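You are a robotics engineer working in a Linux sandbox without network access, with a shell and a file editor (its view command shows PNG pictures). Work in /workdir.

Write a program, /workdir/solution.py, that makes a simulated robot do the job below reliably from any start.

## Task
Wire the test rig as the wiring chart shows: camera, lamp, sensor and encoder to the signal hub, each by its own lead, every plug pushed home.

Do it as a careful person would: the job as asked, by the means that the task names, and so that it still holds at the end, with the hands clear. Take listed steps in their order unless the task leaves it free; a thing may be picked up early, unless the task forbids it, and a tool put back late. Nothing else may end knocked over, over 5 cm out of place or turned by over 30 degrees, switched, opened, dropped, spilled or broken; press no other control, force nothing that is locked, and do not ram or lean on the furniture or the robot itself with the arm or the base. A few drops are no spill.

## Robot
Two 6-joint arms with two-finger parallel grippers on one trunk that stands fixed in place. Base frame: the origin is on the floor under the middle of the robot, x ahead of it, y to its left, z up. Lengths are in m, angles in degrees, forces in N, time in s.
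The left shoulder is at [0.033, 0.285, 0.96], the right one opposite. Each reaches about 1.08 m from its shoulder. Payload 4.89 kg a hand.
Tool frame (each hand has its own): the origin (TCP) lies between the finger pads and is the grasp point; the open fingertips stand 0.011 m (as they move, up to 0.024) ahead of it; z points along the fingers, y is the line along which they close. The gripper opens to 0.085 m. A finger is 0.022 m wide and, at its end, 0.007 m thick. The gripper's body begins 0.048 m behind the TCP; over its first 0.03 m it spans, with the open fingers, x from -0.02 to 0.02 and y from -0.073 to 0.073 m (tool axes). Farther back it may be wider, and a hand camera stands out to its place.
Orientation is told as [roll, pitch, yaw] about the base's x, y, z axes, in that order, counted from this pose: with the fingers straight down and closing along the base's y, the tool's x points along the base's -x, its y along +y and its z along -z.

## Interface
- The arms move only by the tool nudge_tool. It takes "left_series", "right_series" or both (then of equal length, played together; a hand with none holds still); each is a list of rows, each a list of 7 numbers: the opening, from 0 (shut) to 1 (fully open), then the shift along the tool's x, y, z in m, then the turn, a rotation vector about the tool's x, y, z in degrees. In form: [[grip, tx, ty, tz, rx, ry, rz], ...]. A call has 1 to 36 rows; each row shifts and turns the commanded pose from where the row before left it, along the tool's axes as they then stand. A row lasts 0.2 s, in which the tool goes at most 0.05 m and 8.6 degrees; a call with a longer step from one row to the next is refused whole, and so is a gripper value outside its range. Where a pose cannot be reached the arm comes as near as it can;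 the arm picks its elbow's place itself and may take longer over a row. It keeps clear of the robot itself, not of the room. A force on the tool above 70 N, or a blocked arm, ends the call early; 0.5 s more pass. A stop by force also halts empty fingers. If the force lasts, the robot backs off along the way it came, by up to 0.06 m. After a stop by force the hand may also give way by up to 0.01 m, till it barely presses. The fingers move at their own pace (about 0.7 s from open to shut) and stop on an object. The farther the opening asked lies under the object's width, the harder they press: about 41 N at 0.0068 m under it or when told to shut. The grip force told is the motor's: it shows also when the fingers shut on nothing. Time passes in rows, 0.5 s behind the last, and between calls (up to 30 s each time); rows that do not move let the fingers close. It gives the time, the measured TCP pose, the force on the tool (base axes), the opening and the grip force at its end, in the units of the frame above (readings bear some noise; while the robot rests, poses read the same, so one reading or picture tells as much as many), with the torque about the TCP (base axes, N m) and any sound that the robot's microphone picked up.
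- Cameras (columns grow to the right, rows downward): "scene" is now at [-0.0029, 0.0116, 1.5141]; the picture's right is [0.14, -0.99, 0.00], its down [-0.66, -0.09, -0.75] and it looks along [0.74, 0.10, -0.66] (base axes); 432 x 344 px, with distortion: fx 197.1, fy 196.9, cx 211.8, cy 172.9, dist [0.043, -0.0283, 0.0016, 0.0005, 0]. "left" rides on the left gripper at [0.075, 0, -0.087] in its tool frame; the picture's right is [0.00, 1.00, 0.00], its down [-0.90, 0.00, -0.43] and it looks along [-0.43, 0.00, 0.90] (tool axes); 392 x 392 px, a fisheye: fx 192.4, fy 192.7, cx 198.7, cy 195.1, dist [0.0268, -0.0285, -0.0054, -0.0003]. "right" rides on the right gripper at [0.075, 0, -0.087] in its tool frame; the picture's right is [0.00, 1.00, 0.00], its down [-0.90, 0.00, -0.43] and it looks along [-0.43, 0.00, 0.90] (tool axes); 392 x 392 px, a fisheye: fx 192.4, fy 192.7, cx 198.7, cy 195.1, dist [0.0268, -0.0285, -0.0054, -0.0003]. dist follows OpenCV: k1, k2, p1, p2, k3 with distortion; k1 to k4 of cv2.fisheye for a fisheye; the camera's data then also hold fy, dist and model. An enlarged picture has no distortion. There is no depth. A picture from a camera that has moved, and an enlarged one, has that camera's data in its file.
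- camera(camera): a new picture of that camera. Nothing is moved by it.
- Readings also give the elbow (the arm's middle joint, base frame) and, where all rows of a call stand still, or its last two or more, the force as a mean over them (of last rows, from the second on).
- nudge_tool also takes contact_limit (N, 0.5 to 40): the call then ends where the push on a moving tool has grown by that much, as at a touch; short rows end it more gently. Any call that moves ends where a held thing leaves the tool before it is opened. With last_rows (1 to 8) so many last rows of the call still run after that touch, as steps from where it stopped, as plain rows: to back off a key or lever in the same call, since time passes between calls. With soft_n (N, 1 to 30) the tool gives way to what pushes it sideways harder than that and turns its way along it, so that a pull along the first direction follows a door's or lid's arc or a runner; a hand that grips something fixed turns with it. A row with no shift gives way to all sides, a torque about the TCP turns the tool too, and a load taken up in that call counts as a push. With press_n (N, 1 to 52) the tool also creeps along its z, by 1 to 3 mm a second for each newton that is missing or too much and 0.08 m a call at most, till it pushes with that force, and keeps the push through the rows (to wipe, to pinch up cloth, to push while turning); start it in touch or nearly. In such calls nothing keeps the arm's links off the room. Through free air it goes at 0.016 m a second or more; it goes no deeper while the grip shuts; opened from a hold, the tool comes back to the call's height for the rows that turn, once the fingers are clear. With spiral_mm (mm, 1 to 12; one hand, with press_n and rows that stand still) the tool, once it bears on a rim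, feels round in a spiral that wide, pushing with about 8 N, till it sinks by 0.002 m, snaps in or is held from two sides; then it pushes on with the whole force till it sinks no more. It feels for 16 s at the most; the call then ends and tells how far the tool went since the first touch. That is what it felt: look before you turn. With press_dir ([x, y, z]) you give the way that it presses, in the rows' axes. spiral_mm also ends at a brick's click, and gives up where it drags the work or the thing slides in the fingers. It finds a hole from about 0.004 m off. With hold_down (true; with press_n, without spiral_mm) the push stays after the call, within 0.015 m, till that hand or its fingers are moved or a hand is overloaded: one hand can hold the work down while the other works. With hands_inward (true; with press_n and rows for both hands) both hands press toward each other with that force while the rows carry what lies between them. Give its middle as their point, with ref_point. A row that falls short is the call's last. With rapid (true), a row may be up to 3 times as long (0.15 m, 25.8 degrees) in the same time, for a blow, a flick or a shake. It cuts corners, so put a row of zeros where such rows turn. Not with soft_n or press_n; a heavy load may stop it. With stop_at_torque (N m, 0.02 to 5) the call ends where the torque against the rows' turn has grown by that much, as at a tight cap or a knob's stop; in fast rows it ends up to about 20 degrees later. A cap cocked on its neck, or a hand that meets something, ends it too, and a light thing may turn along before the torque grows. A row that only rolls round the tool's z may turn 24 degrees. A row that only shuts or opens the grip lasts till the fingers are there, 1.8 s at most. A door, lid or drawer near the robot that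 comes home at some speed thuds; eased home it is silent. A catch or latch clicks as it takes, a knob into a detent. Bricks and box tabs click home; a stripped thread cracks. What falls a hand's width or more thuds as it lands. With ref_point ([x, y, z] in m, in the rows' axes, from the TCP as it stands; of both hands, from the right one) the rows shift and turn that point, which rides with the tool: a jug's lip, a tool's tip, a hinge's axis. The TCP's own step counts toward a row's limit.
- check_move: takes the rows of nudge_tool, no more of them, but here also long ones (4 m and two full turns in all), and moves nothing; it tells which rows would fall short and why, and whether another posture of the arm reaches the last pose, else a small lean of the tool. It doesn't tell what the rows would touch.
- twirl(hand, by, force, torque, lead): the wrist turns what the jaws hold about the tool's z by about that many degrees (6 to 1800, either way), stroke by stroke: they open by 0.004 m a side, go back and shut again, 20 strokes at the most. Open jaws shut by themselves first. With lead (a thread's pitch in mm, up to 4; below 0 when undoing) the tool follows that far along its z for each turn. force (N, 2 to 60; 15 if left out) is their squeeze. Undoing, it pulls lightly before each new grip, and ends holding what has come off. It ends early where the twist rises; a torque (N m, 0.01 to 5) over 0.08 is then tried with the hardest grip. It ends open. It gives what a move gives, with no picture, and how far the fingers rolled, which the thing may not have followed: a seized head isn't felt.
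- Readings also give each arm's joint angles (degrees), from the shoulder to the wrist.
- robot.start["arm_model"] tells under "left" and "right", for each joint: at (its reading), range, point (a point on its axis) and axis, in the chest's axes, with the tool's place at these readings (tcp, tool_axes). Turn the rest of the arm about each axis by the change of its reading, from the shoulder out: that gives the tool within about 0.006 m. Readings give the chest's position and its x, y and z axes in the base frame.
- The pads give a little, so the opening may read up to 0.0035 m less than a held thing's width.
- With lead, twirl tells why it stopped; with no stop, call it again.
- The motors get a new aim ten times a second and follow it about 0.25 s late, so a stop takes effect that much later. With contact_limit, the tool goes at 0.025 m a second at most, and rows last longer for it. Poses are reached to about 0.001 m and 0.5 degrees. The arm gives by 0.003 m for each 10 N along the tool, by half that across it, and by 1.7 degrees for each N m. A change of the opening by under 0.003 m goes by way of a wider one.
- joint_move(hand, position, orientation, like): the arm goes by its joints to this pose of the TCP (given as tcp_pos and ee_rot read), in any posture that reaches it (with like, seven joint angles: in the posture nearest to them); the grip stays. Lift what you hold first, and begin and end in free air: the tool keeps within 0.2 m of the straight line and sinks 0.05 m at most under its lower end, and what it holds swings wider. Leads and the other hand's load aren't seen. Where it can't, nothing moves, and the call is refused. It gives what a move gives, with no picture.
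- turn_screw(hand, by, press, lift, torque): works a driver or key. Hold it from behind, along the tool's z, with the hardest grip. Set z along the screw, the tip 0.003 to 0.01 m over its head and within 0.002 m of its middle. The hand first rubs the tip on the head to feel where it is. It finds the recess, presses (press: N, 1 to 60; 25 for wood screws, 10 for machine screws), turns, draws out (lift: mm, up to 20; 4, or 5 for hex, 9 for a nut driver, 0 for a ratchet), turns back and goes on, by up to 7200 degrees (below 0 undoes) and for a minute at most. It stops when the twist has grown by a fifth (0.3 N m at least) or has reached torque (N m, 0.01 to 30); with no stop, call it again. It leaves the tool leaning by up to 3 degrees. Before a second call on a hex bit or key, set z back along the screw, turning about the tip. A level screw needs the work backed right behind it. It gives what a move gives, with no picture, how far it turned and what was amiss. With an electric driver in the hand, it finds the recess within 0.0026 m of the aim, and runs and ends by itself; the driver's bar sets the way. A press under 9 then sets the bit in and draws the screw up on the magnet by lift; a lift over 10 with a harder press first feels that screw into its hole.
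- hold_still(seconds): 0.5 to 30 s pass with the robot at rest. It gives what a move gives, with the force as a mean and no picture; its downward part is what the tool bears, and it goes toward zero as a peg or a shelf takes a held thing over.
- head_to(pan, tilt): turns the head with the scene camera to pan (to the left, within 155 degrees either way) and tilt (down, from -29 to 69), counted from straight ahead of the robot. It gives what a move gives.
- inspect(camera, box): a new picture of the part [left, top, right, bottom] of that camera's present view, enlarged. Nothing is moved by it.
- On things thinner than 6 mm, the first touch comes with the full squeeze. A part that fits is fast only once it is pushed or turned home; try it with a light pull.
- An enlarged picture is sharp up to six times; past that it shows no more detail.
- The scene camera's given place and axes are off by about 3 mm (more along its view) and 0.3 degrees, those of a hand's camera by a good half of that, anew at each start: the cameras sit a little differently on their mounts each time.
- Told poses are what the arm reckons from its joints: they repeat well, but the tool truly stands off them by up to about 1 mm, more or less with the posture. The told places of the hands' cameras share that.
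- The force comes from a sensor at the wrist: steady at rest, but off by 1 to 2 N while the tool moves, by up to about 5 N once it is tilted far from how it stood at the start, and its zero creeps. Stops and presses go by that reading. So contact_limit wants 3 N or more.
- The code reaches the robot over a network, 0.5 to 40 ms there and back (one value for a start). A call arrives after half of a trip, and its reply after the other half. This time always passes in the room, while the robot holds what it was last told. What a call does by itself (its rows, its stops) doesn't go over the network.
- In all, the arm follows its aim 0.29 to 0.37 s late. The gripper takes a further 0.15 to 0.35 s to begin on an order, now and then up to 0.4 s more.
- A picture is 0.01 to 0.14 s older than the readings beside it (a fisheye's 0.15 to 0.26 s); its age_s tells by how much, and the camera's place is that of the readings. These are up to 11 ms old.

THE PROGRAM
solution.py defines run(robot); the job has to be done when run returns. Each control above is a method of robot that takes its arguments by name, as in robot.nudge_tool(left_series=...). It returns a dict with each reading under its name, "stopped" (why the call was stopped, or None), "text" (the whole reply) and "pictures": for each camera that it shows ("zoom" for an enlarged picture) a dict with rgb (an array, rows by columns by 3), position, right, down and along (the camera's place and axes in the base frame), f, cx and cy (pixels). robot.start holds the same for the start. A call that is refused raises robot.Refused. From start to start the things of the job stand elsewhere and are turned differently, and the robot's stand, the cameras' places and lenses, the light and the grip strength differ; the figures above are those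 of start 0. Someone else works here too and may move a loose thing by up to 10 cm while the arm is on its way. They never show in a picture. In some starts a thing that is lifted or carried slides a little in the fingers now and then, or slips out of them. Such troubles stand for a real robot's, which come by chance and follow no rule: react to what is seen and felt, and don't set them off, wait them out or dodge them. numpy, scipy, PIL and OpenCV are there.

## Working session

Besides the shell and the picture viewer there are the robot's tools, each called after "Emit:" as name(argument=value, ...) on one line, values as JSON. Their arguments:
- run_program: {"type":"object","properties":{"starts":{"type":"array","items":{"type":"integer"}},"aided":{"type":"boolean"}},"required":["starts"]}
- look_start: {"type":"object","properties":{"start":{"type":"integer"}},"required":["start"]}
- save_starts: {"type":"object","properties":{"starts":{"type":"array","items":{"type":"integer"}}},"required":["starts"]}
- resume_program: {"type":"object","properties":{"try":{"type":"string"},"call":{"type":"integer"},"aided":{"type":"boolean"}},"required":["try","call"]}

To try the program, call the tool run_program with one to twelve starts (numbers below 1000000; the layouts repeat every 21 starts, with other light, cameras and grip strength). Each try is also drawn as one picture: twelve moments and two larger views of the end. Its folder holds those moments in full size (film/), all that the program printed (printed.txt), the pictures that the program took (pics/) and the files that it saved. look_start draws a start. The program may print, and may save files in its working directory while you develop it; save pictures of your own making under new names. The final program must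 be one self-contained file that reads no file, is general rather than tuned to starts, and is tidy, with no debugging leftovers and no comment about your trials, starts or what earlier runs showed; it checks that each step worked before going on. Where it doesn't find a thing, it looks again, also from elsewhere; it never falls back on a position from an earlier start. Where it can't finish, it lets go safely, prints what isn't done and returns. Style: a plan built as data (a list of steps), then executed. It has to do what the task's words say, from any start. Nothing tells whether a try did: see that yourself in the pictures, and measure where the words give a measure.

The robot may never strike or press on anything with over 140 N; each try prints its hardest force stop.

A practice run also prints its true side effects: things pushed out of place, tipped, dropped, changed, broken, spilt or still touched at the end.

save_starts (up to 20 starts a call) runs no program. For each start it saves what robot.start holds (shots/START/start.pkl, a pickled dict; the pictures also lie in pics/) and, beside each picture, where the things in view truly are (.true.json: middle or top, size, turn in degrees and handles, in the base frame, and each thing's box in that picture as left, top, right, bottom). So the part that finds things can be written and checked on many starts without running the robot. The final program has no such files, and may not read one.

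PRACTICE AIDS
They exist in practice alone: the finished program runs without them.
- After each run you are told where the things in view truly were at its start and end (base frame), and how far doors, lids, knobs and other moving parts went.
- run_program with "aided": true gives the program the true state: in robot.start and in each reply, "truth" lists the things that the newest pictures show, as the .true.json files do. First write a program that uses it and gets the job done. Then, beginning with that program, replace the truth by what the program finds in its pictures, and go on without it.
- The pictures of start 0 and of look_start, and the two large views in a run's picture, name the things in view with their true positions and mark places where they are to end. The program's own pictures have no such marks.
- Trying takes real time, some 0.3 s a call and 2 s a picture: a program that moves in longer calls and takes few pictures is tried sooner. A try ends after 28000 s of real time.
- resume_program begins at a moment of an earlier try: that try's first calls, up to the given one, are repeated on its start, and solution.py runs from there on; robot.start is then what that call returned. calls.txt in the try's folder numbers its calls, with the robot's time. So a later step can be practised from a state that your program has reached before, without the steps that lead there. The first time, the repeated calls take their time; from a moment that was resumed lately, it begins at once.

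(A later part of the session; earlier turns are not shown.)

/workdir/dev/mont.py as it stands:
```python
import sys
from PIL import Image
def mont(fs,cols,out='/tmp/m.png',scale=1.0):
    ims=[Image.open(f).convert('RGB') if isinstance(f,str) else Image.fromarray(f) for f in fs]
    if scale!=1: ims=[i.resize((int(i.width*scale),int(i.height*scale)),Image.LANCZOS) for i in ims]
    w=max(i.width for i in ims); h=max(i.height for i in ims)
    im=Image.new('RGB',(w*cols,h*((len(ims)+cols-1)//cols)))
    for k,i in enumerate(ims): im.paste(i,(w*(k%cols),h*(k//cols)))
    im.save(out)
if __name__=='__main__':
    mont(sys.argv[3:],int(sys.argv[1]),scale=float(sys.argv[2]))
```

```bash
cd /workdir && cat src/a_head.py src/b_view.py src/c_rig.py
```

```text
"""Wires a test rig as its chart shows.

The head camera finds the sockets, reads the chart and maps the leads. Each lead is then
connected by short plans (lists of steps) that are made from the newest map. It is lifted by
one plug till it hangs free, and laid down on the way to that plug's socket so that the other
plug comes to lie on a clear spot; from there that one goes to the second socket. A lead whose
plugs are both covered is first moved by its cable. The hand cameras guide every grip and push.

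Places are in the rig's frame: its origin lies on the bench under the middle of the row of
sockets, with x into their faces, y to the left and z up. Lengths are in m, angles in degrees.
"""
from collections import Counter, defaultdict, namedtuple
from functools import cached_property
from itertools import product

import cv2
import numpy as np
from numpy.lib.stride_tricks import sliding_window_view
from scipy.optimize import least_squares, linear_sum_assignment
from scipy.spatial.transform import Rotation

HANDS = {"left": 1, "right": -1}
HUES = {"red": 0, "yellow": 48, "green": 135, "blue": 220}
LABELS = {colour: number for number, colour in enumerate(HUES, 1)}
AHEAD, LEFT, UP = np.eye(3)

# Sizes of the parts. A plug's frame lies in the middle of its body, x toward the pin.
PLUG_HALF = np.array([0.015, 0.0075, 0.0075])
PLUG_EDGE_RADIUS = 0.003
SLEEVE_END = -0.027
SLEEVE_RADII = (0.0031, 0.005)
PIN_LENGTH = 0.010
PLUG_LENGTH = PIN_LENGTH + PLUG_HALF[0] - SLEEVE_END
CABLE_RADIUS = 0.002
CABLE_LENGTH = 0.415
RING_RADIUS = 0.011
HOLE_RADIUS = 0.00325
PORT_PITCH = 0.050
SOCKET_HEIGHT = 0.030
BENCH_HALF_WIDTH = 0.46

# Blocks that the arms keep out of, as lowest and highest corner: the boxes, what stands on
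# them, the chart, the table to the left of the bench, and what stands on that.
KEEP_OUT = np.array([[[0.0, -0.305, -1.0], [1.0, 0.305, 0.062]],
                     [[0.053, -0.305, -1.0], [1.0, 0.305, 0.15]],
                     [[0.18, -0.305, -1.0], [1.0, 0.305, 0.29]],
                     [[-0.33, 0.46, -1.0], [1.0, 1.0, 0.18]],
                     [[-0.2, 0.52, -1.0], [1.0, 1.0, 0.45]]])


class Setback(Exception):
    """A step did not work; the scene has to be looked at again."""


def unit(vector):
    return vector / np.linalg.norm(vector, axis=-1, keepdims=True)


def distance(a, b):
    return np.linalg.norm(a - b, axis=-1)


def box_distance(beyond):
    """The signed distance to a box, from how far a point lies beyond it along each axis."""
    return np.linalg.norm(np.maximum(beyond, 0), axis=-1) + np.minimum(beyond.max(-1), 0)


def level(yaw):
    """The level direction that lies yaw degrees to the left of x."""
    return np.array([np.cos(np.radians(yaw)), np.sin(np.radians(yaw)), 0.0])


def heading(vector):
    return float(np.degrees(np.arctan2(vector[1], vector[0])))


def wrap(angle):
    return (angle + 180.0) % 360.0 - 180.0


def turned(roll=0.0, pitch=0.0, yaw=0.0):
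    return Rotation.from_euler("xyz", [roll, pitch, yaw], degrees=True).as_matrix()


def at_height(point, height):
    return np.array([point[0], point[1], height])


def grid(corner, across, down, columns, rows):
    """Points of a flat raster, rows by columns by 3."""
    u, v = np.meshgrid(np.arange(columns), np.arange(rows))
    return corner + u[..., None] * across + v[..., None] * down


def patch(xs, ys, height):
    """A level raster between two bounds in x and two in y, with a point to each mm."""
    columns, rows = (int(round(1000 * (high - low))) + 1 for low, high in (xs, ys))
    return grid(np.array([xs[0], ys[0], height]), 0.001 * AHEAD, 0.001 * LEFT, columns, rows)


class Pose(namedtuple("Pose", "at axes")):
    """A place and three axes (the columns of a matrix)."""

    def world(self, points):
        return np.asarray(points) @ self.axes.T + self.at

    def local(self, points):
        return (np.asarray(points) - self.at) @ self.axes

    def then(self, other):
        return Pose(self.world(other.at), self.axes @ other.axes)

    def inverse(self):
        return Pose(-self.at @ self.axes, self.axes.T)

    def shifted(self, by):
        return Pose(self.at + by, self.axes)

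    @property
    def ahead(self):
        return self.axes[:, 0]

    @property
    def yaw(self):
        return heading(self.ahead)


BASE = Pose(np.zeros(3), np.eye(3))


# ---------------------------------------------------------------- pictures

class View:
    """A picture with the camera that took it, placed in a given frame and shifted there by a correction."""

    def __init__(self, picture, frame=BASE, correction=0.0):
        self.rgb = np.asarray(picture["rgb"])
        axes = np.stack([picture[key] for key in ("right", "down", "along")], 1)
        self.pose = frame.inverse().then(Pose(np.array(picture["position"], float), axes)).shifted(correction)
        self.focal = np.array([picture["f"], picture.get("fy", picture["f"])])
        self.centre = np.array([picture["cx"], picture["cy"]])
        self.fisheye = picture.get("model") == "fisheye"
        self.size = np.array(self.rgb.shape[1::-1])

    def project(self, points):
        """Pixels of points: exact in enlarged pictures, good enough to aim in wide ones."""
        local = self.pose.local(points)
        if self.fisheye:
            off_axis = np.maximum(np.linalg.norm(local[..., :2], axis=-1, keepdims=True), 1e-9)
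            flat = local[..., :2] * np.arctan2(off_axis, local[..., 2:]) / off_axis
        else:
            flat = local[..., :2] / np.maximum(local[..., 2:], 1e-6)
        return flat * self.focal + self.centre

    def box_round(self, point, radius):
        """The part of the picture to enlarge so as to see this far to either side of a point."""
        half = np.minimum(self.focal[0] * radius / distance(point, self.pose.at) / self.size[0], 0.45) * self.size
        middle = np.clip(self.project(point), half + 1, self.size - half - 1)
        return [int(round(edge)) for edge in (*(middle - half), *(middle + half))]

    def rays(self, pixels):
        flat = (np.asarray(pixels) - self.centre) / self.focal
        return unit(np.concatenate([flat, np.ones_like(flat[..., :1])], -1) @ self.pose.axes.T)

    def onto(self, points, plane_point, normal):
        """Slides points along their lines of sight onto a plane."""
        sight = np.asarray(points) - self.pose.at
        return self.pose.at + sight * ((plane_point - self.pose.at) @ normal / (sight @ normal))[..., None]

    def margin(self, points):
        """How many pixels inside the picture each point lies."""
        pixels = self.project(points)
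        return np.minimum(pixels, self.size - 1 - pixels).min(-1)

    def sample(self, image, points, mode=cv2.INTER_LINEAR):
        pixels = self.project(points).astype(np.float32)
        return cv2.remap(image, pixels[..., 0], pixels[..., 1], mode)

    def seen_at(self, points):
        """The lead colours that show at a raster of points."""
        return self.sample(self.labels, points, cv2.INTER_NEAREST)

    @cached_property
    def grey(self):
        return self.rgb.astype(np.float32).mean(2)

    @cached_property
    def hsv(self):
        """Hue, saturation and value, with the colour cast of the grey parts taken out."""
        rgb = self.rgb.astype(np.float32)
        high, low = rgb.max(2), rgb.min(2)
        greys = rgb[(high - low < 0.3 * high) & (high > 50)]
        if len(greys) > 500:
            rgb = rgb / np.median(greys / greys.mean(1, keepdims=True), 0).astype(np.float32)
        return cv2.split(cv2.cvtColor(cv2.GaussianBlur(rgb, (0, 0), 0.6), cv2.COLOR_RGB2HSV))

    @cached_property
    def chroma(self):
        return self.hsv[1] * self.hsv[2]

    @cached_property
    def labels(self):
        """Each pixel's lead colour: a value of LABELS, else 0."""
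        hue, saturation, _ = self.hsv
        nearby = cv2.dilate(self.chroma, np.ones((5, 5), np.uint8))
        coloured = (saturation > 0.3) & (self.chroma > np.maximum(20, 0.4 * nearby))
        labels = np.zeros(hue.shape, np.uint8)
        for colour, middle in HUES.items():
            labels[coloured & (np.abs(wrap(hue - middle)) < 24)] = LABELS[colour]
        return labels


def mosaic(views, layer, points, mode=cv2.INTER_LINEAR):
    """Samples a layer at a raster of points, each from the picture that shows it best."""
    best = np.argmax([view.margin(points) for view in views], 0)
    return np.choose(best, [view.sample(getattr(view, layer), points, mode) for view in views])


def peaks(score, threshold, spacing):
    """Local maxima as (value, column, row), best first, to a fraction of a pixel."""
    size = 2 * int(spacing) + 1
    tops = (score > threshold) & (score >= cv2.dilate(score, np.ones((size, size), np.uint8)))
    found = []
    for row, column in np.argwhere(tops[1:-1, 1:-1]) + 1:
        lines = score[row, column - 1:column + 2], score[row - 1:row + 2, column]
        shift = [0.5 * (a - c) / min((a - b) + (c - b), -1e-9) for a, b, c in lines]
        found.append((float(score[row, column]), column + shift[0], row + shift[1]))
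    return sorted(found, reverse=True)


def ring_match(image, pixel, radius):
    """How well each spot of a head-on picture matches a socket's ring, out to a radius."""
    half = int(round(radius / pixel))
    out = pixel * np.hypot(*np.mgrid[-half:half + 1, -half:half + 1])
    ring = np.clip(np.minimum(out - HOLE_RADIUS, RING_RADIUS - out) / pixel + 0.5, 0, 1)
    ring = cv2.GaussianBlur(ring.astype(np.float32), (0, 0), 0.7)
    return np.pad(cv2.matchTemplate(image, ring, cv2.TM_CCOEFF_NORMED), half)


def spot_ring(view, expected, reach, radius):
    """Where a ring shows on the faces within reach of its expected place, or None."""
    pixel = 0.0004
    half = int((reach + radius) / pixel) + 2
    across, down = -pixel * LEFT, -pixel * UP
    corner = expected - half * (across + down)
    image = view.sample(view.grey, grid(corner, across, down, 2 * half + 1, 2 * half + 1))
    found = peaks(ring_match(image, pixel, radius), 0.7, 10)
    return corner + found[0][1] * across + found[0][2] * down if found else None


# ---------------------------------------------------------------- the rig and its chart

class Link(namedtuple("Link", "colour device port")):
    """A row of the chart: a lead's colour and the numbers of its two sockets."""

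    @property
    def sockets(self):
        return self.port, self.device


def rings_in(views, middle):
    """The longest row of rings in head camera pictures, from the left, on an upright plane through a point."""
    pixel = 0.001
    across, down = -pixel * LEFT, -pixel * UP
    corner = middle - 500 * across - 250 * down
    image = mosaic(views, "grey", grid(corner, across, down, 1000, 500))
    score = np.max([ring_match(image, pixel * scale, 0.0135) for scale in (0.75, 0.87, 1.0, 1.15, 1.3)], 0)
    rings = np.array([corner + u * across + v * down for _, u, v in peaks(score, 0.68, 12)[:30]])
    row = []
    for first in range(len(rings)):
        for second in range(first):
            along = unit(rings[first] - rings[second])
            near = np.linalg.norm(np.cross(rings - rings[first], along), axis=1) < 0.003
            if abs(along[2]) < 0.3 and near.sum() > len(row):
                row = list(rings[near])
    return np.array(sorted(row, key=lambda ring: -ring[1]))


def front_edge(views):
    """The x at which the bench's top ends."""
    points = patch((-0.36, -0.1), (-0.3, 0.3), 0.0)
    profile = np.percentile(mosaic(views, "grey", points), 75, axis=0)
    drops = np.flatnonzero(profile[:-6] < 0.87 * profile[6:])
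    return points[0, drops[-1] if len(drops) else 0, 0]


class Rig:
    """The row of sockets, and the x of the bench's front edge.

    The hub's four ports stand closest together, and their pitch gives the scale.
    """

    def __init__(self, pictures, rings):
        view = View(pictures[0])
        sight = view.onto(rings, rings.mean(0), UP) - view.pose.at
        gaps = distance(sight[1:], sight[:-1])
        first = int(np.argmin([gaps[k:k + 3].sum() for k in range(len(gaps) - 2)]))
        places = view.pose.at + sight * 3 * PORT_PITCH / gaps[first:first + 3].sum()
        slope = np.polyfit(places[:, 1], places[:, 0], 1)[0]
        self.frame = Pose(places.mean(0) - SOCKET_HEIGHT * UP, turned(yaw=-np.degrees(np.arctan(slope))))
        self.sockets = self.frame.local(places) * LEFT + SOCKET_HEIGHT * UP
        self.ports = list(range(first, first + 4))
        self.devices = [k for k in range(len(places)) if k not in self.ports]
        self.front = front_edge([View(picture, self.frame) for picture in pictures])

    def seat(self, socket):
        """The pose of a plug that is home in a socket."""
        return BASE.shifted(self.sockets[socket] - PLUG_HALF[0] * AHEAD)

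    def label(self, views, socket):
        """The lettering over a socket, as an ink picture."""
        pixel = 0.0005
        half = 0.015 if socket in self.ports else 0.033
        points = grid(self.sockets[socket] + [0.0, half, 0.0315], -pixel * LEFT, -pixel * UP, int(2 * half / pixel), 39)
        view = max(views, key=lambda view: view.margin(self.sockets[socket]))
        return view.sample(view.grey, points, cv2.INTER_CUBIC)

    def offset_in(self, view):
        """By how much the row stands off its expected pose in a hand camera's picture, or None."""
        pairs = [(socket, spot_ring(view, socket, 0.018, 0.0135)) for socket in self.sockets if view.margin(socket) > 25]
        pairs = [(socket, ring) for socket, ring in pairs if ring is not None]
        if len(pairs) < 4:
            return None
        sockets, rings = np.array(pairs).transpose(1, 0, 2)

        def offset(change):
            return Pose(0.01 * change[:3], turned(yaw=0.4 * change[3]))

        def misfit(change):
            return np.append((view.project(offset(change).world(sockets)) - view.project(rings)) / 0.4, change)

        fit = least_squares(misfit, np.zeros(4), loss="soft_l1")
        return offset(fit.x) if np.median(np.abs(fit.fun)) < 2.5 else None


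def ink_mask(ink):
    low, high = np.percentile(ink, [30, 99])
    return ink >= low + 0.45 * (high - low)


def lettering(ink):
    """Lettering cut to its bounds and brought to one size, for comparing."""
    rows, columns = np.nonzero(ink_mask(ink))
    cut = ink[rows.min():rows.max() + 1, columns.min():columns.max() + 1]
    shape = cv2.GaussianBlur(cv2.resize(cut, (64, 20), interpolation=cv2.INTER_LINEAR), (0, 0), 1.0).ravel()
    return (shape - shape.mean()) / (shape.std() * np.sqrt(shape.size) + 1e-9)


def last_letter(ink):
    columns = np.flatnonzero(ink_mask(ink).any(0))
    breaks = np.flatnonzero(np.diff(columns) > 2)
    first = columns[breaks[-1] + 1] if len(breaks) else columns[0]
    return ink[:, max(first - 2, 0):columns[-1] + 3]


def pair_up(printed, labels):
    """For each piece of lettering the label that reads the same, or None if one is in doubt."""
    likeness = np.array([[lettering(a) @ lettering(b) for b in labels] for a in printed])
    rows, columns = linear_sum_assignment(-likeness)
    return columns if likeness[rows, columns].min() > 0.45 else None


def read_chart(view, middle, rig, rig_views):
    """The chart's rows from the top, or None. A row reads: device, coloured lead, hub port."""
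    pixel = 0.0005
    across, down = -pixel * LEFT, -pixel * UP
    points = grid(middle - 600 * across - 450 * down, across, down, 1200, 900)
    grey = view.sample(view.grey, points, cv2.INTER_CUBIC)
    colours = view.seen_at(points)
    bright = (grey > 0.6 * np.percentile(grey, 98)).astype(np.uint8)
    bright = cv2.morphologyEx(bright, cv2.MORPH_OPEN, np.ones((7, 7), np.uint8))
    outlines = cv2.findContours(bright, cv2.RETR_EXTERNAL, cv2.CHAIN_APPROX_SIMPLE)[0]
    rows = []
    for colour, label in LABELS.items():
        _, _, boxes, middles = cv2.connectedComponentsWithStats((colours == label).astype(np.uint8))
        for (left, _, width, height, _), (column, row) in zip(boxes[1:], middles[1:]):
            boards = [o for o in outlines if cv2.pointPolygonTest(o, (float(column), float(row)), False) > 0]
            if width > max(120, 5 * height) and boards:
                edge, _, span, _ = cv2.boundingRect(boards[0])
                ink = -grey[int(row - 0.115 * width):int(row + 0.07 * width)]
                words = ink[:, edge + 10:left - 6], ink[:, left + width + 6:edge + span - 10]
                if all(word.size for word in words):
                    rows.append((row, colour, *words))
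    rows.sort(key=lambda row: row[0])
    if len({row[1] for row in rows}) != len(rig.devices) or len(rows) != len(rig.devices):
        return None
    devices = pair_up([row[2] for row in rows], [rig.label(rig_views, k) for k in rig.devices])
    ports = pair_up([last_letter(row[3]) for row in rows], [rig.label(rig_views, k) for k in rig.ports])
    if devices is None or ports is None:
        return None
    return [Link(row[1], rig.devices[d], rig.ports[p]) for row, d, p in zip(rows, devices, ports)]
```

```bash
cd /workdir && cat src/d_plug.py src/e_arm.py
```

```text
# ---------------------------------------------------------------- plugs and leads

EDGE_SHADE = 0.0001  # by this much a plug's colour ends short of its true outline
PLUG_TOP = patch((-0.012, 0.012), (-0.005, 0.005), PLUG_HALF[2])
COURSE_STEP = 0.005


def plug_distance(points):
    """Signed distance from points in a plug's frame to its body and sleeve."""
    body = box_distance(np.abs(points) - (PLUG_HALF - PLUG_EDGE_RADIUS)) - PLUG_EDGE_RADIUS
    x = points[..., 0]
    side = np.hypot(points[..., 1], points[..., 2]) - np.interp(x, [SLEEVE_END, -PLUG_HALF[0]], SLEEVE_RADII)
    return np.minimum(body, np.maximum(side, np.maximum(SLEEVE_END - x, x)))


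def passing(view, rays, plug):
    """How far each line of sight passes outside a plug (below 0: through it), and where, in its frame."""
    origin, rays = plug.local(view.pose.at), rays @ plug.axes
    depths = -(rays @ origin)[:, None] + np.arange(-0.029, 0.0205, 0.001)
    points = origin + depths[..., None] * rays[:, None]
    gaps = plug_distance(points)
    return gaps.min(1) + EDGE_SHADE, points[np.arange(len(rays)), gaps.argmin(1)]


def outline(view, colour):
    """Points on the sharp parts of a colour's rim, each moved to where the colour falls off most steeply."""
    mask = (view.labels == LABELS[colour]).astype(np.uint8)
    rims = cv2.findContours(mask, cv2.RETR_LIST, cv2.CHAIN_APPROX_NONE)[0]
    rims = [rim[:, 0] for rim in rims if len(rim) > 12]
    if not rims:
        return np.zeros((0, 2))
    points = np.concatenate(rims)
    smooth = cv2.GaussianBlur(mask.astype(np.float32), (0, 0), 1.5)
    outward = -np.stack(np.gradient(smooth)[::-1], -1)[points[:, 1], points[:, 0]]
    outward = unit(outward + 1e-9)
    steps = np.arange(-4, 4.1, 0.5)
    probes = (points[:, None] + steps[:, None] * outward[:, None]).astype(np.float32)
    chroma = cv2.remap(view.chroma, probes[..., 0], probes[..., 1], cv2.INTER_LINEAR)
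    inside, outside = chroma[:, :6].mean(1), chroma[:, -6:].mean(1)
    fall = np.maximum(-np.diff(chroma), 0)
    fall = np.maximum(fall - 0.5 * fall.max(1, keepdims=True), 0) + 1e-9
    points = points + outward * (fall @ (steps[1:] - 0.25) / fall.sum(1))[:, None]
    sharp = inside - outside > np.maximum(10, 0.3 * inside)
    return points[sharp & (np.minimum(points, view.size - 1 - points).min(1) > 3)]


Fit = namedtuple("Fit", "pose filled covered matched")


def fit_plug(view, colour, guesses, slack, gripped=False):
    """Fits a plug's shape to its outline in a picture, beginning from each of the guesses; the first is favoured.

    slack tells how far the plug may differ from a guess: three shifts and three turns, in its
    own frame. The result tells which share of its top shows the colour, which share shows
    another lead, and how many m of outline agree with it. The sides of a gripped plug lie
    in the shade of the pads and are left out.
    """
    rim = view.rays(outline(view, colour))
    rim = rim[np.linalg.norm(np.cross(guesses[0].at - view.pose.at, rim), axis=1) < 0.05]
    pixel = distance(guesses[0].at, view.pose.at) / view.focal[0]
    noise = max(0.5 * pixel, 0.00012)

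    def varied(guess, change):
        change = change * slack
        return guess.then(Pose(change[:3], turned(*change[3:])))

    def near(plug, width):
        off, where = passing(view, rim, plug)
        usable = where[:, 0] > SLEEVE_END + 0.001
        if gripped:
            usable &= (np.abs(where[:, 1]) < 0.006) | (where[:, 0] < -PLUG_HALF[0])
        return rim[usable & (np.abs(off) < width)]

    def misfit(change, guess, rays, width):
        off = passing(view, rays, varied(guess, change))[0]
        return np.concatenate([off / np.hypot(width, off) * 7.5 / np.sqrt(len(rays)), change])

    fits = []
    for guess in guesses:
        change = np.zeros(6)
        for width in 1.5 * noise + np.array([0.003, 0.001, 0.0]):
            rays = near(varied(guess, change), 3 * width)
            if len(rays) >= 20:
                change = least_squares(misfit, change, args=(guess, rays[::len(rays) // 110 + 1], width),
                                       max_nfev=12, ftol=1e-3).x
        pose = varied(guess, change)
        shown = view.seen_at(pose.world(PLUG_TOP))
        filled = (shown == LABELS[colour]).mean()
        fits.append(Fit(pose, filled, (shown > 0).mean() - filled, pixel * len(near(pose, 2.5 * noise))))
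    return max(fits, key=lambda fit: fit.matched * (fit.filled + fit.covered) * (1.4 if fit is fits[0] else 1.0))


def fit_cable(view, colour, guess):
    """The pose of a lying cable near a guess (x along it), or None."""
    lines = []
    for turn in range(-30, 31, 3):
        pose = guess.then(Pose(np.zeros(3), turned(yaw=turn)))
        shown = view.seen_at(pose.world(patch((-0.012, 0.012), (-0.014, 0.014), 0.0))) == LABELS[colour]
        profile = np.convolve(shown.mean(1), [-0.1, -0.1, 0.0, 0.3, 0.4, 0.3, 0.0, -0.1, -0.1], "same")
        lines += [(value - 0.005 * abs(row - 14), turn, 0.001 * (row - 14)) for row, value in enumerate(profile)]
    value, turn, shift = max(lines)
    return guess.then(Pose(shift * level(turn + 90), turned(yaw=turn))) if value > 0.65 else None


def plug_stencil(yaw, shear, half):
    """Weights that match a lying plug in a map; shear is how far the map shifts a point per m of height."""
    axes = turned(yaw=yaw)

    def shape(xs, radii, height):
        corners = np.array([[x, side * r, top * r * height] for x, r in zip(xs, radii)
                            for side in (-1, 1) for top in (-1, 1)]) @ axes.T
        flat = 1000 * (corners[:, :2] + corners[:, 2:] * shear) + half
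        mask = np.zeros((2 * half + 1,) * 2, np.uint8)
        cv2.fillConvexPoly(mask, cv2.convexHull(np.round(flat * 16).astype(np.int32)), 1, shift=4)
        return mask > 0

    body = shape((-0.0143, 0.0143), (0.0068, 0.0068), 0.9)
    sleeve = shape((SLEEVE_END, -0.015), (0.0035, 0.005), 0.4) & ~body
    cable = shape((-0.04, SLEEVE_END), (0.005, 0.003), 1.0)
    around = shape((-0.021, 0.027), (0.0105, 0.0105), 1.0) & ~(body | sleeve | cable)
    inside = body + 2.0 * sleeve
    return (inside / inside.sum() - 0.8 * around / around.sum()).astype(np.float32)


class Bench:
    """What lies on the bench, from pictures taken at one place.

    For each link, plugged tells the plug's pose for each socket that holds one, and loose
    lists the poses of its other plugs. Maps have columns along x and rows along y.
    """

    RASTER = patch((-0.36, 0.04), (-0.47, 0.47), CABLE_RADIUS)

    def __init__(self, views, rig, links):
        self.views = views
        self.map = self.seen_at(self.RASTER)
        self.front = rig.front
        self.plugged, self.loose = {}, {}
        for link in links:
            ends = {socket: self.plug_at(link.colour, rig.seat(socket)) for socket in link.sockets}
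            self.plugged[link] = {socket: plug for socket, plug in ends.items() if plug}
            self.loose[link] = self.loose_plugs(link.colour, list(self.plugged[link].values()))

    def seen_at(self, points):
        return mosaic(self.views, "labels", points, cv2.INTER_NEAREST)

    def lookup(self, image, points):
        """The values of a map at points."""
        cells = np.round(1000 * (np.asarray(points) - self.RASTER[0, 0])).astype(int)
        return image[np.clip(cells[..., 1], 0, image.shape[0] - 1), np.clip(cells[..., 0], 0, image.shape[1] - 1)]

    def plugs(self, link):
        return [*self.plugged[link].values(), *self.loose[link]]

    def room(self, labels):
        """A map of how far each spot is from the leads with these labels."""
        taken = np.isin(self.map, list(labels)) & (self.RASTER[..., 0] > self.front)
        return np.minimum(0.001 * cv2.distanceTransform((~taken).astype(np.uint8), cv2.DIST_L2, 5), 1.0)

    def is_slipping(self, link):
        """Whether a lead that is not plugged in runs over the bench's edge and has a plug missing."""
        edge = self.seen_at(patch((self.front, self.front + 0.005), (-BENCH_HALF_WIDTH, BENCH_HALF_WIDTH), CABLE_RADIUS))
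        return not self.plugged[link] and len(self.loose[link]) < 2 and np.sum(edge == LABELS[link.colour]) > 8

    def view_of(self, point):
        return max(self.views, key=lambda view: view.margin(point))

    def clutter(self, colour, plug):
        """What shows round a lying plug without being part of it: a label and a point in its frame to each square mm."""
        view, points = self.view_of(plug.at), patch((-0.015, 0.015), (-0.022, 0.022), 0.0)
        labels = view.seen_at(plug.world(points))
        points, labels = points[labels > 0], labels[labels > 0]
        outside = passing(view, unit(plug.world(points) - view.pose.at), plug)[0] > 0.003
        foreign = outside | (labels != LABELS[colour])
        return labels[foreign], points[foreign]

    def plug_at(self, colour, seat):
        """The pose of a plug that sits in a socket, home or not, or None."""
        view = self.view_of(seat.at)
        if (view.seen_at(seat.world(PLUG_TOP - 0.004 * AHEAD)) == LABELS[colour]).mean() < 0.25:
            return None
        fit = fit_plug(view, colour, [seat], [0.005, 0.001, 0.0002, 1, 1, 2])
        x, y, _ = seat.local(fit.pose.at)
        inside = x > -PIN_LENGTH - 0.001 and abs(y) < 0.004 and abs(fit.pose.yaw) < 12
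        return fit.pose if inside and fit.filled > 0.4 and fit.filled + fit.covered > 0.7 else None

    def loose_plugs(self, colour, plugged):
        """The poses of a colour's plugs that lie on the bench, the clearest first."""
        raster = self.RASTER + (PLUG_HALF[2] - CABLE_RADIUS) * UP
        shown = self.seen_at(raster) * (raster[..., 0] > self.front - 0.02)
        own = (shown == LABELS[colour]).astype(np.float32)
        evidence = np.pad(own + 0.5 * ((shown > 0) - own), 70)
        eye = self.views[0].pose.at
        found = []
        for _, column, row in peaks(cv2.GaussianBlur(own, (0, 0), 5), 0.5, 9)[:8] * (len(plugged) < 2):
            column, row = int(round(column)), int(round(row))
            spot = raster[row, column]
            shear = (spot - eye)[:2] / (eye - spot)[2]
            window = evidence[row:row + 141, column:column + 141]
            yaws = range(-180, 180, 8)
            scores = np.array([cv2.matchTemplate(window, plug_stencil(yaw, shear, 48), cv2.TM_CCORR) for yaw in yaws])
            for value, u, v in peaks(scores.max(0), 0.55, 5):
                yaw = yaws[np.argmax(scores[:, round(v), round(u)])]
                found.append((value, Pose(spot + 0.001 * np.array([u - 22, v - 22, 0]), turned(yaw=yaw))))
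        taken = [Pose(self.views[0].onto(plug.at, raster[0, 0], UP), plug.axes) for plug in plugged]
        for _, plug in sorted(found, key=lambda item: -item[0]):
            spine = plug.world(np.outer((-0.015, 0.0, 0.01), AHEAD))
            if self.front - 0.005 < plug.at[0] < 0 and all(plug_distance(other.local(spine)).min() > 0.004 for other in taken):
                taken.append(plug)
        return taken[len(plugged):2]

    def course(self, colour):
        """Points along a lead's cable, and how far along it each lies from its middle.

        The cable is followed both ways from its barest spot, till a plug is met or it is lost.
        """
        own = self.map == LABELS[colour]
        strength = cv2.GaussianBlur(np.where(own, 1.0, 0.4 * (self.map > 0)).astype(np.float32), (0, 0), 1.5)
        thick = cv2.GaussianBlur(own.astype(np.float32), (0, 0), 5) > 0.55
        thin = own & (strength > 0.6) & (self.RASTER[..., 0] > self.front + 0.02)
        thin &= cv2.dilate(thick.astype(np.uint8), np.ones((41, 41))) == 0
        if not thin.any():
            return [], []
        seed = self.RASTER[thin][np.argmax(self.room(set(LABELS.values()) - {LABELS[colour]})[thin])]

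        def scores(point, yaws):
            ways = np.array([level(yaw) for yaw in yaws])
            return self.lookup(strength, point + ways[:, None] * np.arange(0.002, 0.015, 0.001)[:, None]).mean(1)

        def followed(yaw):
            points, turns = [seed], np.arange(-40, 41, 4)
            while len(points) < CABLE_LENGTH / COURSE_STEP and not self.lookup(thick, points[-1]):
                ahead = scores(points[-1], yaw + turns) - 0.002 * np.abs(turns)
                if ahead.max() < 0.2:
                    break
                yaw += turns[np.argmax(ahead)]
                points.append(points[-1] + COURSE_STEP * level(yaw))
            return points

        yaws = np.arange(0, 180, 5)
        yaw = yaws[np.argmax(scores(seed, yaws) + scores(seed, yaws + 180))]
        points = followed(yaw + 180)[:0:-1] + followed(yaw)
        along = COURSE_STEP * (np.arange(len(points)) - (len(points) - 1) / 2)
        unseen = CABLE_LENGTH / 2 - SLEEVE_END - PLUG_HALF[0] - along[-1]
        first_at_plug, last_at_plug = self.lookup(thick, [points[0], points[-1]]).astype(int)
        return points, along + unseen * (last_at_plug - first_at_plug)

# ---------------------------------------------------------------- the robot

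FINGERS_DOWN = np.diag([-1.0, 1.0, -1.0])
FULL_OPENING = 0.085
FINGER_LENGTH = 0.0235
FINGER_HALF_WIDTH = 0.011
FINGER_THICKNESS = 0.007
SPARE_REACH = 0.018
MOST_ROWS = 36
ROW_TIME = 0.2


class Stance(namedtuple("Stance", "at yaw tilt roll", defaults=[0.0])):
    """A place of the TCP. The fingers point toward the heading yaw by tilt, and to the left of it by roll."""

    @property
    def pose(self):
        return Pose(self.at, turned(self.roll, -self.tilt, self.yaw) @ FINGERS_DOWN)

    @property
    def tip_height(self):
        """The height of the lowest corner of the fingertips."""
        return self.at[2] - np.abs(self.pose.axes[2]) @ [FINGER_HALF_WIDTH, FINGER_THICKNESS, FINGER_LENGTH]

    def shifted(self, by):
        return self._replace(at=self.at + by)

    def lifted_to(self, tip_height):
        return self.shifted((tip_height - self.tip_height) * UP)


def gripper_hull(opening):
    """Points on the outside of a gripper that is nearly shut, in its tool frame."""
    depths = [-0.25, -0.10, -0.09, -0.07, -0.02, -0.012, FINGER_LENGTH]
    widths = [0.04, 0.037, 0.02, 0.019, 0.013, 0.011, FINGER_HALF_WIDTH]
    spans = np.array([0.025, 0.025, 0.045, 0.052, 0.03, 0.013, FINGER_THICKNESS]) + opening / 2
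    points = []
    for z in np.concatenate([np.arange(FINGER_LENGTH, -0.03, -0.005), np.arange(-0.03, -0.25, -0.02)]):
        x, y = np.interp(z, depths, widths), np.interp(z, depths, spans)
        points += product((-x, 0.0, x), (-y, -opening / 2, opening / 2, y), [z])
    points += product((-0.055, 0.095), (-0.02, 0.02), (-0.08, -0.12))
    return np.array(points)


def block_clearance(points):
    """How far points stay from the blocks that the arms keep out of."""
    points = np.asarray(points)[:, None]
    return box_distance(np.maximum(KEEP_OUT[:, 0] - points, points - KEEP_OUT[:, 1])).min()


def finger_line(view, tool):
    """How far the line between the open fingers shows beside its told place, along the tool's y."""
    pixel = 0.0002
    points = grid(np.array([FINGER_HALF_WIDTH, -140 * pixel, 0.012]), pixel * LEFT, pixel * UP, 281, 45)
    edges = np.gradient(cv2.GaussianBlur(view.sample(view.grey, tool.world(points)), (0, 0), 1.5).mean(0))
    symmetry = -np.convolve(edges, edges)[280 - 60:280 + 61]
    return (np.argmax(symmetry) - 60) * pixel / 2


class Body:
    """The robot's controls, with its newest readings."""

    def __init__(self, robot):
        self.robot = robot
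        self.readings = dict(robot.start)

    def call(self, control, **arguments):
        try:
            reply = getattr(self.robot, control)(**arguments)
        except self.robot.Refused as refusal:
            raise Setback(f"{control} was refused: {refusal}") from refusal
        self.readings.update(reply)
        return reply

    def enlarged(self, camera, box):
        return self.call("inspect", camera=camera, box=box)["pictures"]["zoom"]


class Head:
    def __init__(self, body):
        self.body = body
        self.wide = View(body.readings["pictures"]["scene"])

    def turn_to(self, point):
        sight = point - self.wide.pose.at
        self.body.call("head_to", pan=heading(sight), tilt=float(np.degrees(np.arcsin(-unit(sight)[2]))))
        self.body.call("hold_still", seconds=0.5)
        self.wide = View(self.body.call("camera", camera="scene")["pictures"]["scene"])

    def pictures(self, frame, points, radius):
        return [self.body.enlarged("scene", self.wide.box_round(frame.world(point), radius)) for point in points]


class Arm:
    """One arm.

    frame is the rig's pose as its own camera sees it, floor the height at which it feels the
    bench, and camera_error how far that camera's told place is off along the tool's y.
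    """

    def __init__(self, body, name):
        self.body, self.name, self.side = body, name, HANDS[name]
        self.frame = BASE
        self.floor = 0.0
        self.camera_error = 0.0
        self.opening = FULL_OPENING
        self.wide = View(body.readings["pictures"][name], self.pose)
        model = body.readings["arm_model"][name]
        joints, axes, tcp = np.array(model["point"]), np.array(model["axis"]), np.array(model["tcp"])
        self.shoulder = joints[0] + body.readings["chest position"]
        self.wrist_step = abs((joints[6] - joints[5]) @ axes[5])
        self.hand_length = abs((tcp - joints[5]) @ axes[6])
        self.wrist_offset = (joints[6] - joints[0]) @ axes[1]
        self.length = sum(np.linalg.norm(np.cross(joints[a] - joints[b], axes[1])) for a, b in ((1, 3), (3, 4)))

    def reading(self, name):
        return self.body.readings[f"{self.name}_{name}"]

    @property
    def pose(self):
        in_base = Pose(np.array(self.reading("tcp_pos")), turned(*self.reading("ee_rot")) @ FINGERS_DOWN)
        return self.frame.inverse().then(in_base)

    @property
    def stance(self):
        pose = self.pose
        roll, pitch, yaw = Rotation.from_matrix(pose.axes @ FINGERS_DOWN).as_euler("xyz", degrees=True)
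        return Stance(pose.at, self.unwound(yaw), -pitch, roll)

    def unwound(self, yaw):
        """A heading, counted so that the way to any other stays within the wrist's range."""
        return wrap(yaw + 20 * self.side) - 20 * self.side

    def reach_left(self, stance):
        """By how many m the arm could stretch farther than to a stance; below 0 if it is no place for the arm."""
        pose, shoulder = stance.pose, self.frame.local(self.shoulder)
        wrist = pose.at - self.hand_length * pose.axes[:, 2] - shoulder
        swing = heading(wrist) - np.degrees(np.arcsin(np.clip(self.wrist_offset / np.hypot(*wrist[:2]), -1, 1)))
        sideways = level(swing + 90)
        forearm_end = wrist - self.wrist_offset * sideways - self.wrist_step * unit(np.cross(pose.axes[:, 2], sideways))
        if abs(self.unwound(stance.yaw) - swing) > 160 or block_clearance([shoulder + forearm_end]) < 0.06:
            return -1.0
        return self.length - np.linalg.norm(forearm_end)

    def reaching(self, tips, yaw):
        """The most upright stance that has the fingertips at a point, or None. It leans outward to gain reach."""
        outward = level(heading(tips - self.frame.local(self.shoulder)) - yaw)
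        for lean in range(0, 41, 10):
            stance = Stance(tips, yaw, *(lean * outward[:2]))
            stance = stance.shifted(-FINGER_LENGTH * stance.pose.axes[:, 2])
            if self.reach_left(stance) > SPARE_REACH:
                return stance
        return None

    def aloft(self, point):
        """A stance with the TCP at a point, or None. The higher that is, the more the fingers point along the arm."""
        share = np.clip((point[2] - 0.2) / 0.3, 0, 1)
        outward = heading(point - self.frame.local(self.shoulder))
        stances = [Stance(point, share * outward, 20 + share * more) for more in (45, 60)]
        return next((stance for stance in stances if self.reach_left(stance) > SPARE_REACH), None)

    def nudge(self, rows, **options):
        grip = self.opening / FULL_OPENING
        return self.body.call("nudge_tool", **{f"{self.name}_series": [[grip, *map(float, row)] for row in rows]},
                              **options)

    def course(self, stances, pace):
        """Steps from the measured stance through the given ones, at most pace long: place and angles of each."""
        steps = [np.hstack(self.stance)]
        for stance in stances:
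            goal = np.hstack(stance._replace(yaw=self.unwound(stance.yaw)))
            count = max(distance(goal[:3], steps[-1][:3]) / pace, distance(goal[3:], steps[-1][3:]) / 6.5, 1)
            steps += list(np.linspace(steps[-1], goal, int(np.ceil(count)) + 1)[1:])
        return np.array(steps)

    @staticmethod
    def rows_along(course):
        poses = [Stance(step[:3], *step[3:]).pose for step in course]
        moves = [before.inverse().then(after) for before, after in zip(poses, poses[1:])]
        return [[*move.at, *Rotation.from_matrix(move.axes).as_rotvec(degrees=True)] for move in moves]

    def move(self, *stances, pace=0.045, settle=False, hang=0.0):
        """Goes through free air.

        settle waits at the end, so that a picture shows the hand at rest. With a lead that hangs down
        by hang, each change of speed is spread over one of its swings, so that it keeps still.
        """
        spread = max(1, round(2 * np.pi * np.sqrt(hang / 9.81) / ROW_TIME))
        length = MOST_ROWS - spread - 1
        for way in (stances, stances[-1:]):
            course = self.course(way, pace)
            for first in range(0, len(course) - 1, length):
                part = np.pad(course[first:first + length + 1], ((spread - 1,) * 2, (0, 0)), "edge")
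                rows = self.rows_along(sliding_window_view(part, spread, axis=0).mean(-1))
                stopped = self.nudge(rows + [np.zeros(6)] * 2 * settle)["stopped"]
                if stopped:
                    raise Setback(f"the {self.name} arm was {stopped}")
            if distance(self.pose.at, stances[-1].at) < 0.006:
                return
        if distance(self.pose.at, stances[-1].at) > 0.015:
            raise Setback(f"the {self.name} arm fell short")

    def feel(self, *stances, limit=5.0, pace=0.005):
        """Goes slowly until the push on the tool has grown by the limit; gives the reply."""
        return self.nudge(self.rows_along(self.course(stances, pace))[:MOST_ROWS], contact_limit=limit)

    def grip(self, opening):
        """Opens or shuts the fingers; gives the gap at which they end."""
        self.opening = opening
        self.nudge([np.zeros(6)])
        return self.reading("finger_gap")

    def look(self, point, radius):
        box = self.wide.box_round(self.pose.local(point), radius)
        return View(self.body.enlarged(self.name, box), self.frame, -self.camera_error * self.pose.axes[:, 1])
```

```bash
cd /workdir && cat build.sh dev/debug.py dev/maps.sh dev/steps.sh; ls; ls runs 2>/dev/null | tail -15
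```

```text
#!/bin/sh
cd /workdir
cat src/[a-z]_*.py > solution.py
[ "$1" = final ] || cat dev/debug.py >> solution.py
python3 -m py_compile solution.py && wc -l solution.py


# ======== development suffix
import time as _time, traceback as _tb, pickle as _pickle
_log = open('log.txt', 'w')
_J = {}
def L(*a):
    print(*a, file=_log, flush=True)
def _f(x):
    if isinstance(x, Move): return 'move'
    if isinstance(x, Hold): return f"Hold(c={x.cost:.2f} {x.arm.name} {_f(x.spot)} t={x.stance.tilt})"
    if isinstance(x, Stance): return f"S({np.round(1000*x.at,1).tolist()},{x.yaw:.1f},{x.tilt:.1f}{'' if abs(x.roll)<1 else ',%.0f'%x.roll})"
    if isinstance(x, Pose): return f"P({np.round(1000*x.at,1).tolist()},{np.round(Rotation.from_matrix(x.axes).as_euler('xyz',degrees=True),1).tolist()})"
    if isinstance(x, Arm): return x.name
    if isinstance(x, Link): return x.colour
    if isinstance(x, np.ndarray): return str(np.round(1000*x,1).tolist())
    if isinstance(x, (list, tuple)): return '['+', '.join(_f(i) for i in x)+']'
    if isinstance(x, dict): return '{'+', '.join(f'{k}:{_f(v)}' for k,v in x.items())+'}'
    return str(x)
def execute(plan):
    for action, *arguments in plan:
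        L(f"#{_J.get('n',0)} t={_J.get('t',0)}", action.__name__, *map(_f, arguments)) if action.__name__ not in ('park','survey','let_go','withdraw','clear','make_firm','connect','make_room') else None
        action(*arguments)
_call = Body.call
def _logged_call(self, control, **k):
    r = _call(self, control, **k)
    _J['n'] = _J.get('n', 0) + 1; _J['t'] = r.get('clock', _J.get('t'))
    if control == 'inspect': _J['pics'] = _J.get('pics', [])[-2:] + [r['pictures']['zoom']]
    if 'truth' in r: _J['truth'] = r['truth']
    if control == 'nudge_tool':
        h = 'left' if 'left_series' in k else 'right'
        heard = [l for l in r['text'].split('\n') if l.startswith(('heard', 'the '))]
        arm = [a for a in _J['job'].arms if a.name == h][0]
        heard += [l for l in r['text'].split('\n') if ':' not in l[:28] and l not in heard and l != r['stopped'] and 'joints allow' not in l]
        if heard or r['stopped'] or len(k[h+'_series']) == 1:
            L(f"      #{_J['n']} {h} {_f(arm.stance)} F{r[h+'_contact_force']} gap {r[h+'_finger_gap']}", *heard, (r['stopped'] or '').replace('the force on the tool changed by as much as was asked','LIMIT')[:70])
    return r
Body.call = _logged_call
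_fit = fit_plug
def fit_plug(view, colour, guesses, slack, gripped=False):
    r = _fit(view, colour, guesses, slack, gripped)
    if view.size[0] == view.size[1]:
        L(f"      #{_J['n']} fit {_f(r.pose)} d={_f(guesses[0].inverse().then(r.pose))} fill {r.filled:.2f} cov {r.covered:.2f} m {r.matched:.3f}")
        arm = min(_J['job'].arms, key=lambda a: distance(a.pose.at, view.pose.at))
        _pickle.dump(dict(picture=_J['pics'][-1], n=_J['n'], colour=colour, guesses=[tuple(g) for g in guesses], slack=slack, gripped=gripped, fit=tuple(r.pose), frame=tuple(arm.frame), camera=tuple(view.pose), tool=tuple(arm.pose), arm=arm.name, truth=_J.get('truth')), open(f"fit{_J['n']:03d}.pkl", 'wb'))
    return r
_spot = spot_ring
def spot_ring(view, expected, reach, radius):
    r = _spot(view, expected, reach, radius)
    if radius < 0.01: L('      ring', None if r is None else _f(r - expected))
    return r
_stock = Bench.__init__
def _logged_stock(b, views, rig, links):
    _stock(b, views, rig, links)
    self = _J['job']
    L(f"#{_J['n']} stock front {b.front:.3f}")
    for l in self.links:
        L('      ', l.colour, 'in', {k: round(1000*float(self.rig.seat(k).local(p.at)[0]),1) for k,p in b.plugged[l].items()}, 'loose', [(round(1000*p.at[0]), round(1000*p.at[1]), round(p.yaw)) for p in b.loose[l]])
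    if _J.get('truth'):
        T = _J['truth']; T = T['things'] if isinstance(T, dict) else T
        P = [self.arms[0].frame.local(t['centre']) for t in T if 'plug' in t['name']]
        out = {k: round(1000*float(p[0]+0.015),1) for k, s in enumerate(rig.sockets) for p in P if abs(p[1]-s[1]) < 0.006 and abs(p[2]-0.03) < 0.005 and -0.03 < p[0] < -0.0175}
        if out: L('       truly out', out)
    img = np.stack([cv2.remap(np.ascontiguousarray(v.rgb), *[v.project(b.RASTER).astype(np.float32)[..., i] for i in (0, 1)], cv2.INTER_LINEAR) for v in views])
    best = np.argmax([v.margin(b.RASTER) for v in views], 0)
    img = np.take_along_axis(img, best[None, ..., None], 0)[0].copy()
    px = lambda p: tuple(int(c) for c in ((p - b.RASTER[0, 0]) * 1000)[:2])
    for l in self.links:
        for p in b.loose[l]: cv2.arrowedLine(img, px(p.at), px(p.at + 0.035 * p.ahead), (255, 255, 255), 1)
    cv2.imwrite(f"map{_J['n']:03d}.png", np.ascontiguousarray(img.transpose(1, 0, 2)[::-1, ::-1, ::-1])[:330])
    _pickle.dump(dict(pictures=_J['pics'], frame=tuple(self.rig.frame), sockets=self.rig.sockets, arms={a.name: (tuple(a.frame), a.floor, a.camera_error) for a in self.arms}, front=rig.front, failed={l.colour: list(v) for l, v in self.failed.items()}, landed={l.colour: list(v) for l, v in self.landed.items()}), open(f"stock{_J['n']:03d}.pkl", 'wb'))
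Bench.__init__ = _logged_stock
_plans = Job.plans
def _logged_plans(self, link):
    for o in _plans(self, link):
        L(f"      option {o[0]:.2f} {o[1].arm.name}", [x[0].__name__ for x in o[2]][-1]); yield o
Job.plans = _logged_plans
_init = Job.__init__
def _logged_init(self, robot):
    _J['job'] = self; _pickle.dump({k: v for k, v in robot.start.items()}, open('start.pkl', 'wb')); _init(self, robot)
Job.__init__ = _logged_init
_run = run
def run(robot):
    import builtins
    global print
    def print(*a, **k):
        builtins.print(*a, **k)
        if 'file' not in k: L('>>>', *a)
    try:
        _run(robot)
    except Exception:
        L(_tb.format_exc()); raise
    j = _J['job']
    L('frames', _f(j.rig.frame), [(_f(a.frame), round(1000*a.floor, 1), round(1000*a.camera_error, 1)) for a in j.arms], 'end', _J['t'], _J['n'])
_hooked = Job.has_lead_on_fingers
def _logged_hooked(arm):
    r = _hooked(arm)
    if r: L(f"      #{_J['n']} HOOKED {arm.name}")
    return r
Job.has_lead_on_fingers = staticmethod(_logged_hooked)
#!/bin/sh
python3 /workdir/dev/mont.py ${2:-3} ${3:-0.55} /workdir/runs/$1/map*.png
ls /workdir/runs/$1/map*.png | sed 's/.*map//;s/.png//' | tr '\n' ' '
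#!/usr/bin/env python3
"""usage: steps.sh RUN [from] [to] : one line per plan"""
import sys,re
lo=int(sys.argv[2]) if len(sys.argv)>2 else 0; hi=int(sys.argv[3]) if len(sys.argv)>3 else 9999
n=0; out=''
for l in open(f'/workdir/runs/{sys.argv[1]}/log.txt'):
    m=re.search(r'#(\d+)',l)
    if m: n=int(m.group(1))
    if not lo<=n<=hi: continue
    l=re.sub(r'\.\d(?=[],])','',l)
    if m:=re.search(r'grip_(plug|cable) (\w+) Hold\(c=(\S+) (\w)\w+ P\(\[(-?\d+), (-?\d+), (-?\d+)\],\[\S+ \S+ (-?\d+)\]\) t=(\d+)',l):
        out+=f"\n#{n} {m[2]} {m[1]} {m[4]} ({m[5]},{m[6]}|{m[8]}) c{m[3]}"+(f" t{m[9]}" if m[9] not in('20',) and m[1]=='plug' else '')
    elif m:=re.search(r' append \[(-?\d+), (-?\d+)',l): out+=f" land({m[1]},{m[2]})"
    elif m:=re.search(r'(plug_in|seat_plug) .*(\d)$',l): out+=f" {m[1][:4]}>{m[2]}"
    elif 'pull_plug' in l: out+=' PULL'
    elif '>>>' in l: out+=' !'+l.split('>>> ')[1].strip().replace('setback: the ','')
    elif 'HOOK' in l: out+=' HOOKED'
    elif 'survey_by' in l: out+=' HANDLOOK'
    elif 'truly out' in l: out+=' out'+l.split('out')[1].strip()
    elif m:=re.search(r'heard:.*?((pop|thud).*?)( stopped|$)',l): out+=f" [{m[1].strip()}]"
    elif 'Traceback' in l or 'Error' in l: out+=' '+l.strip()
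print(sys.argv[1]+out)
__pycache__
build.sh
dev
pics
runs
shots
solution.py
src
start0
032_start644
033_start644
034_start644
035_start693
035_start695
035_start697
035_start700
035_start703
035_start705
035_start707
035_start708
035_start710
035_start711
035_start712
035_start733
```

```bash
cd /workdir && python3 dev/steps.sh 035_start710 && dev/maps.sh 035_start710 3 0.55
```

```text
035_start710
#28 blue plug l (-107,-7|100) c0.00 land(-150,313) plug>2
#49 blue plug l (-183,284|68) c0.00 plug>0
#67 yellow plug l (-79,-115|108) c0.40 t0 land(-110,-21) plug>1
#88 yellow plug l (-90,-4|-20) c0.00 plug>4
#106 green cable l (-92,214|-88) c2.35 land(-97,-90)
#165 blue plug l (-20,259|0) c0.00 seat>0
#179 green plug l (-126,-120|76) c0.00 land(-123,-177) plug>3
#200 green plug r (-129,-157|-20) c0.00 plug>6
#218 red plug l (-129,83|-116) c0.00 land(-110,-266) plug>5
#239 red plug r (-144,-207|-36) c0.00 plug>7
#257 blue plug l (-15,76|0) c0.00 seat>2
#271 blue plug l (-15,259|0) c0.00 seat>0
#285 yellow plug l (-15,-24|0) c0.00 seat>4
#299 yellow plug l (-14,170|0) c0.00 seat>1
#313 green plug l (-14,25|0) c0.00 seat>3
#327 green plug r (-14,-170|0) c0.00 seat>6 !all leads are connected as the chart shows
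012 049 067 088 106 120 130 140 150 165 179 200 218 239 257 271 285 299 313 327 341 
```

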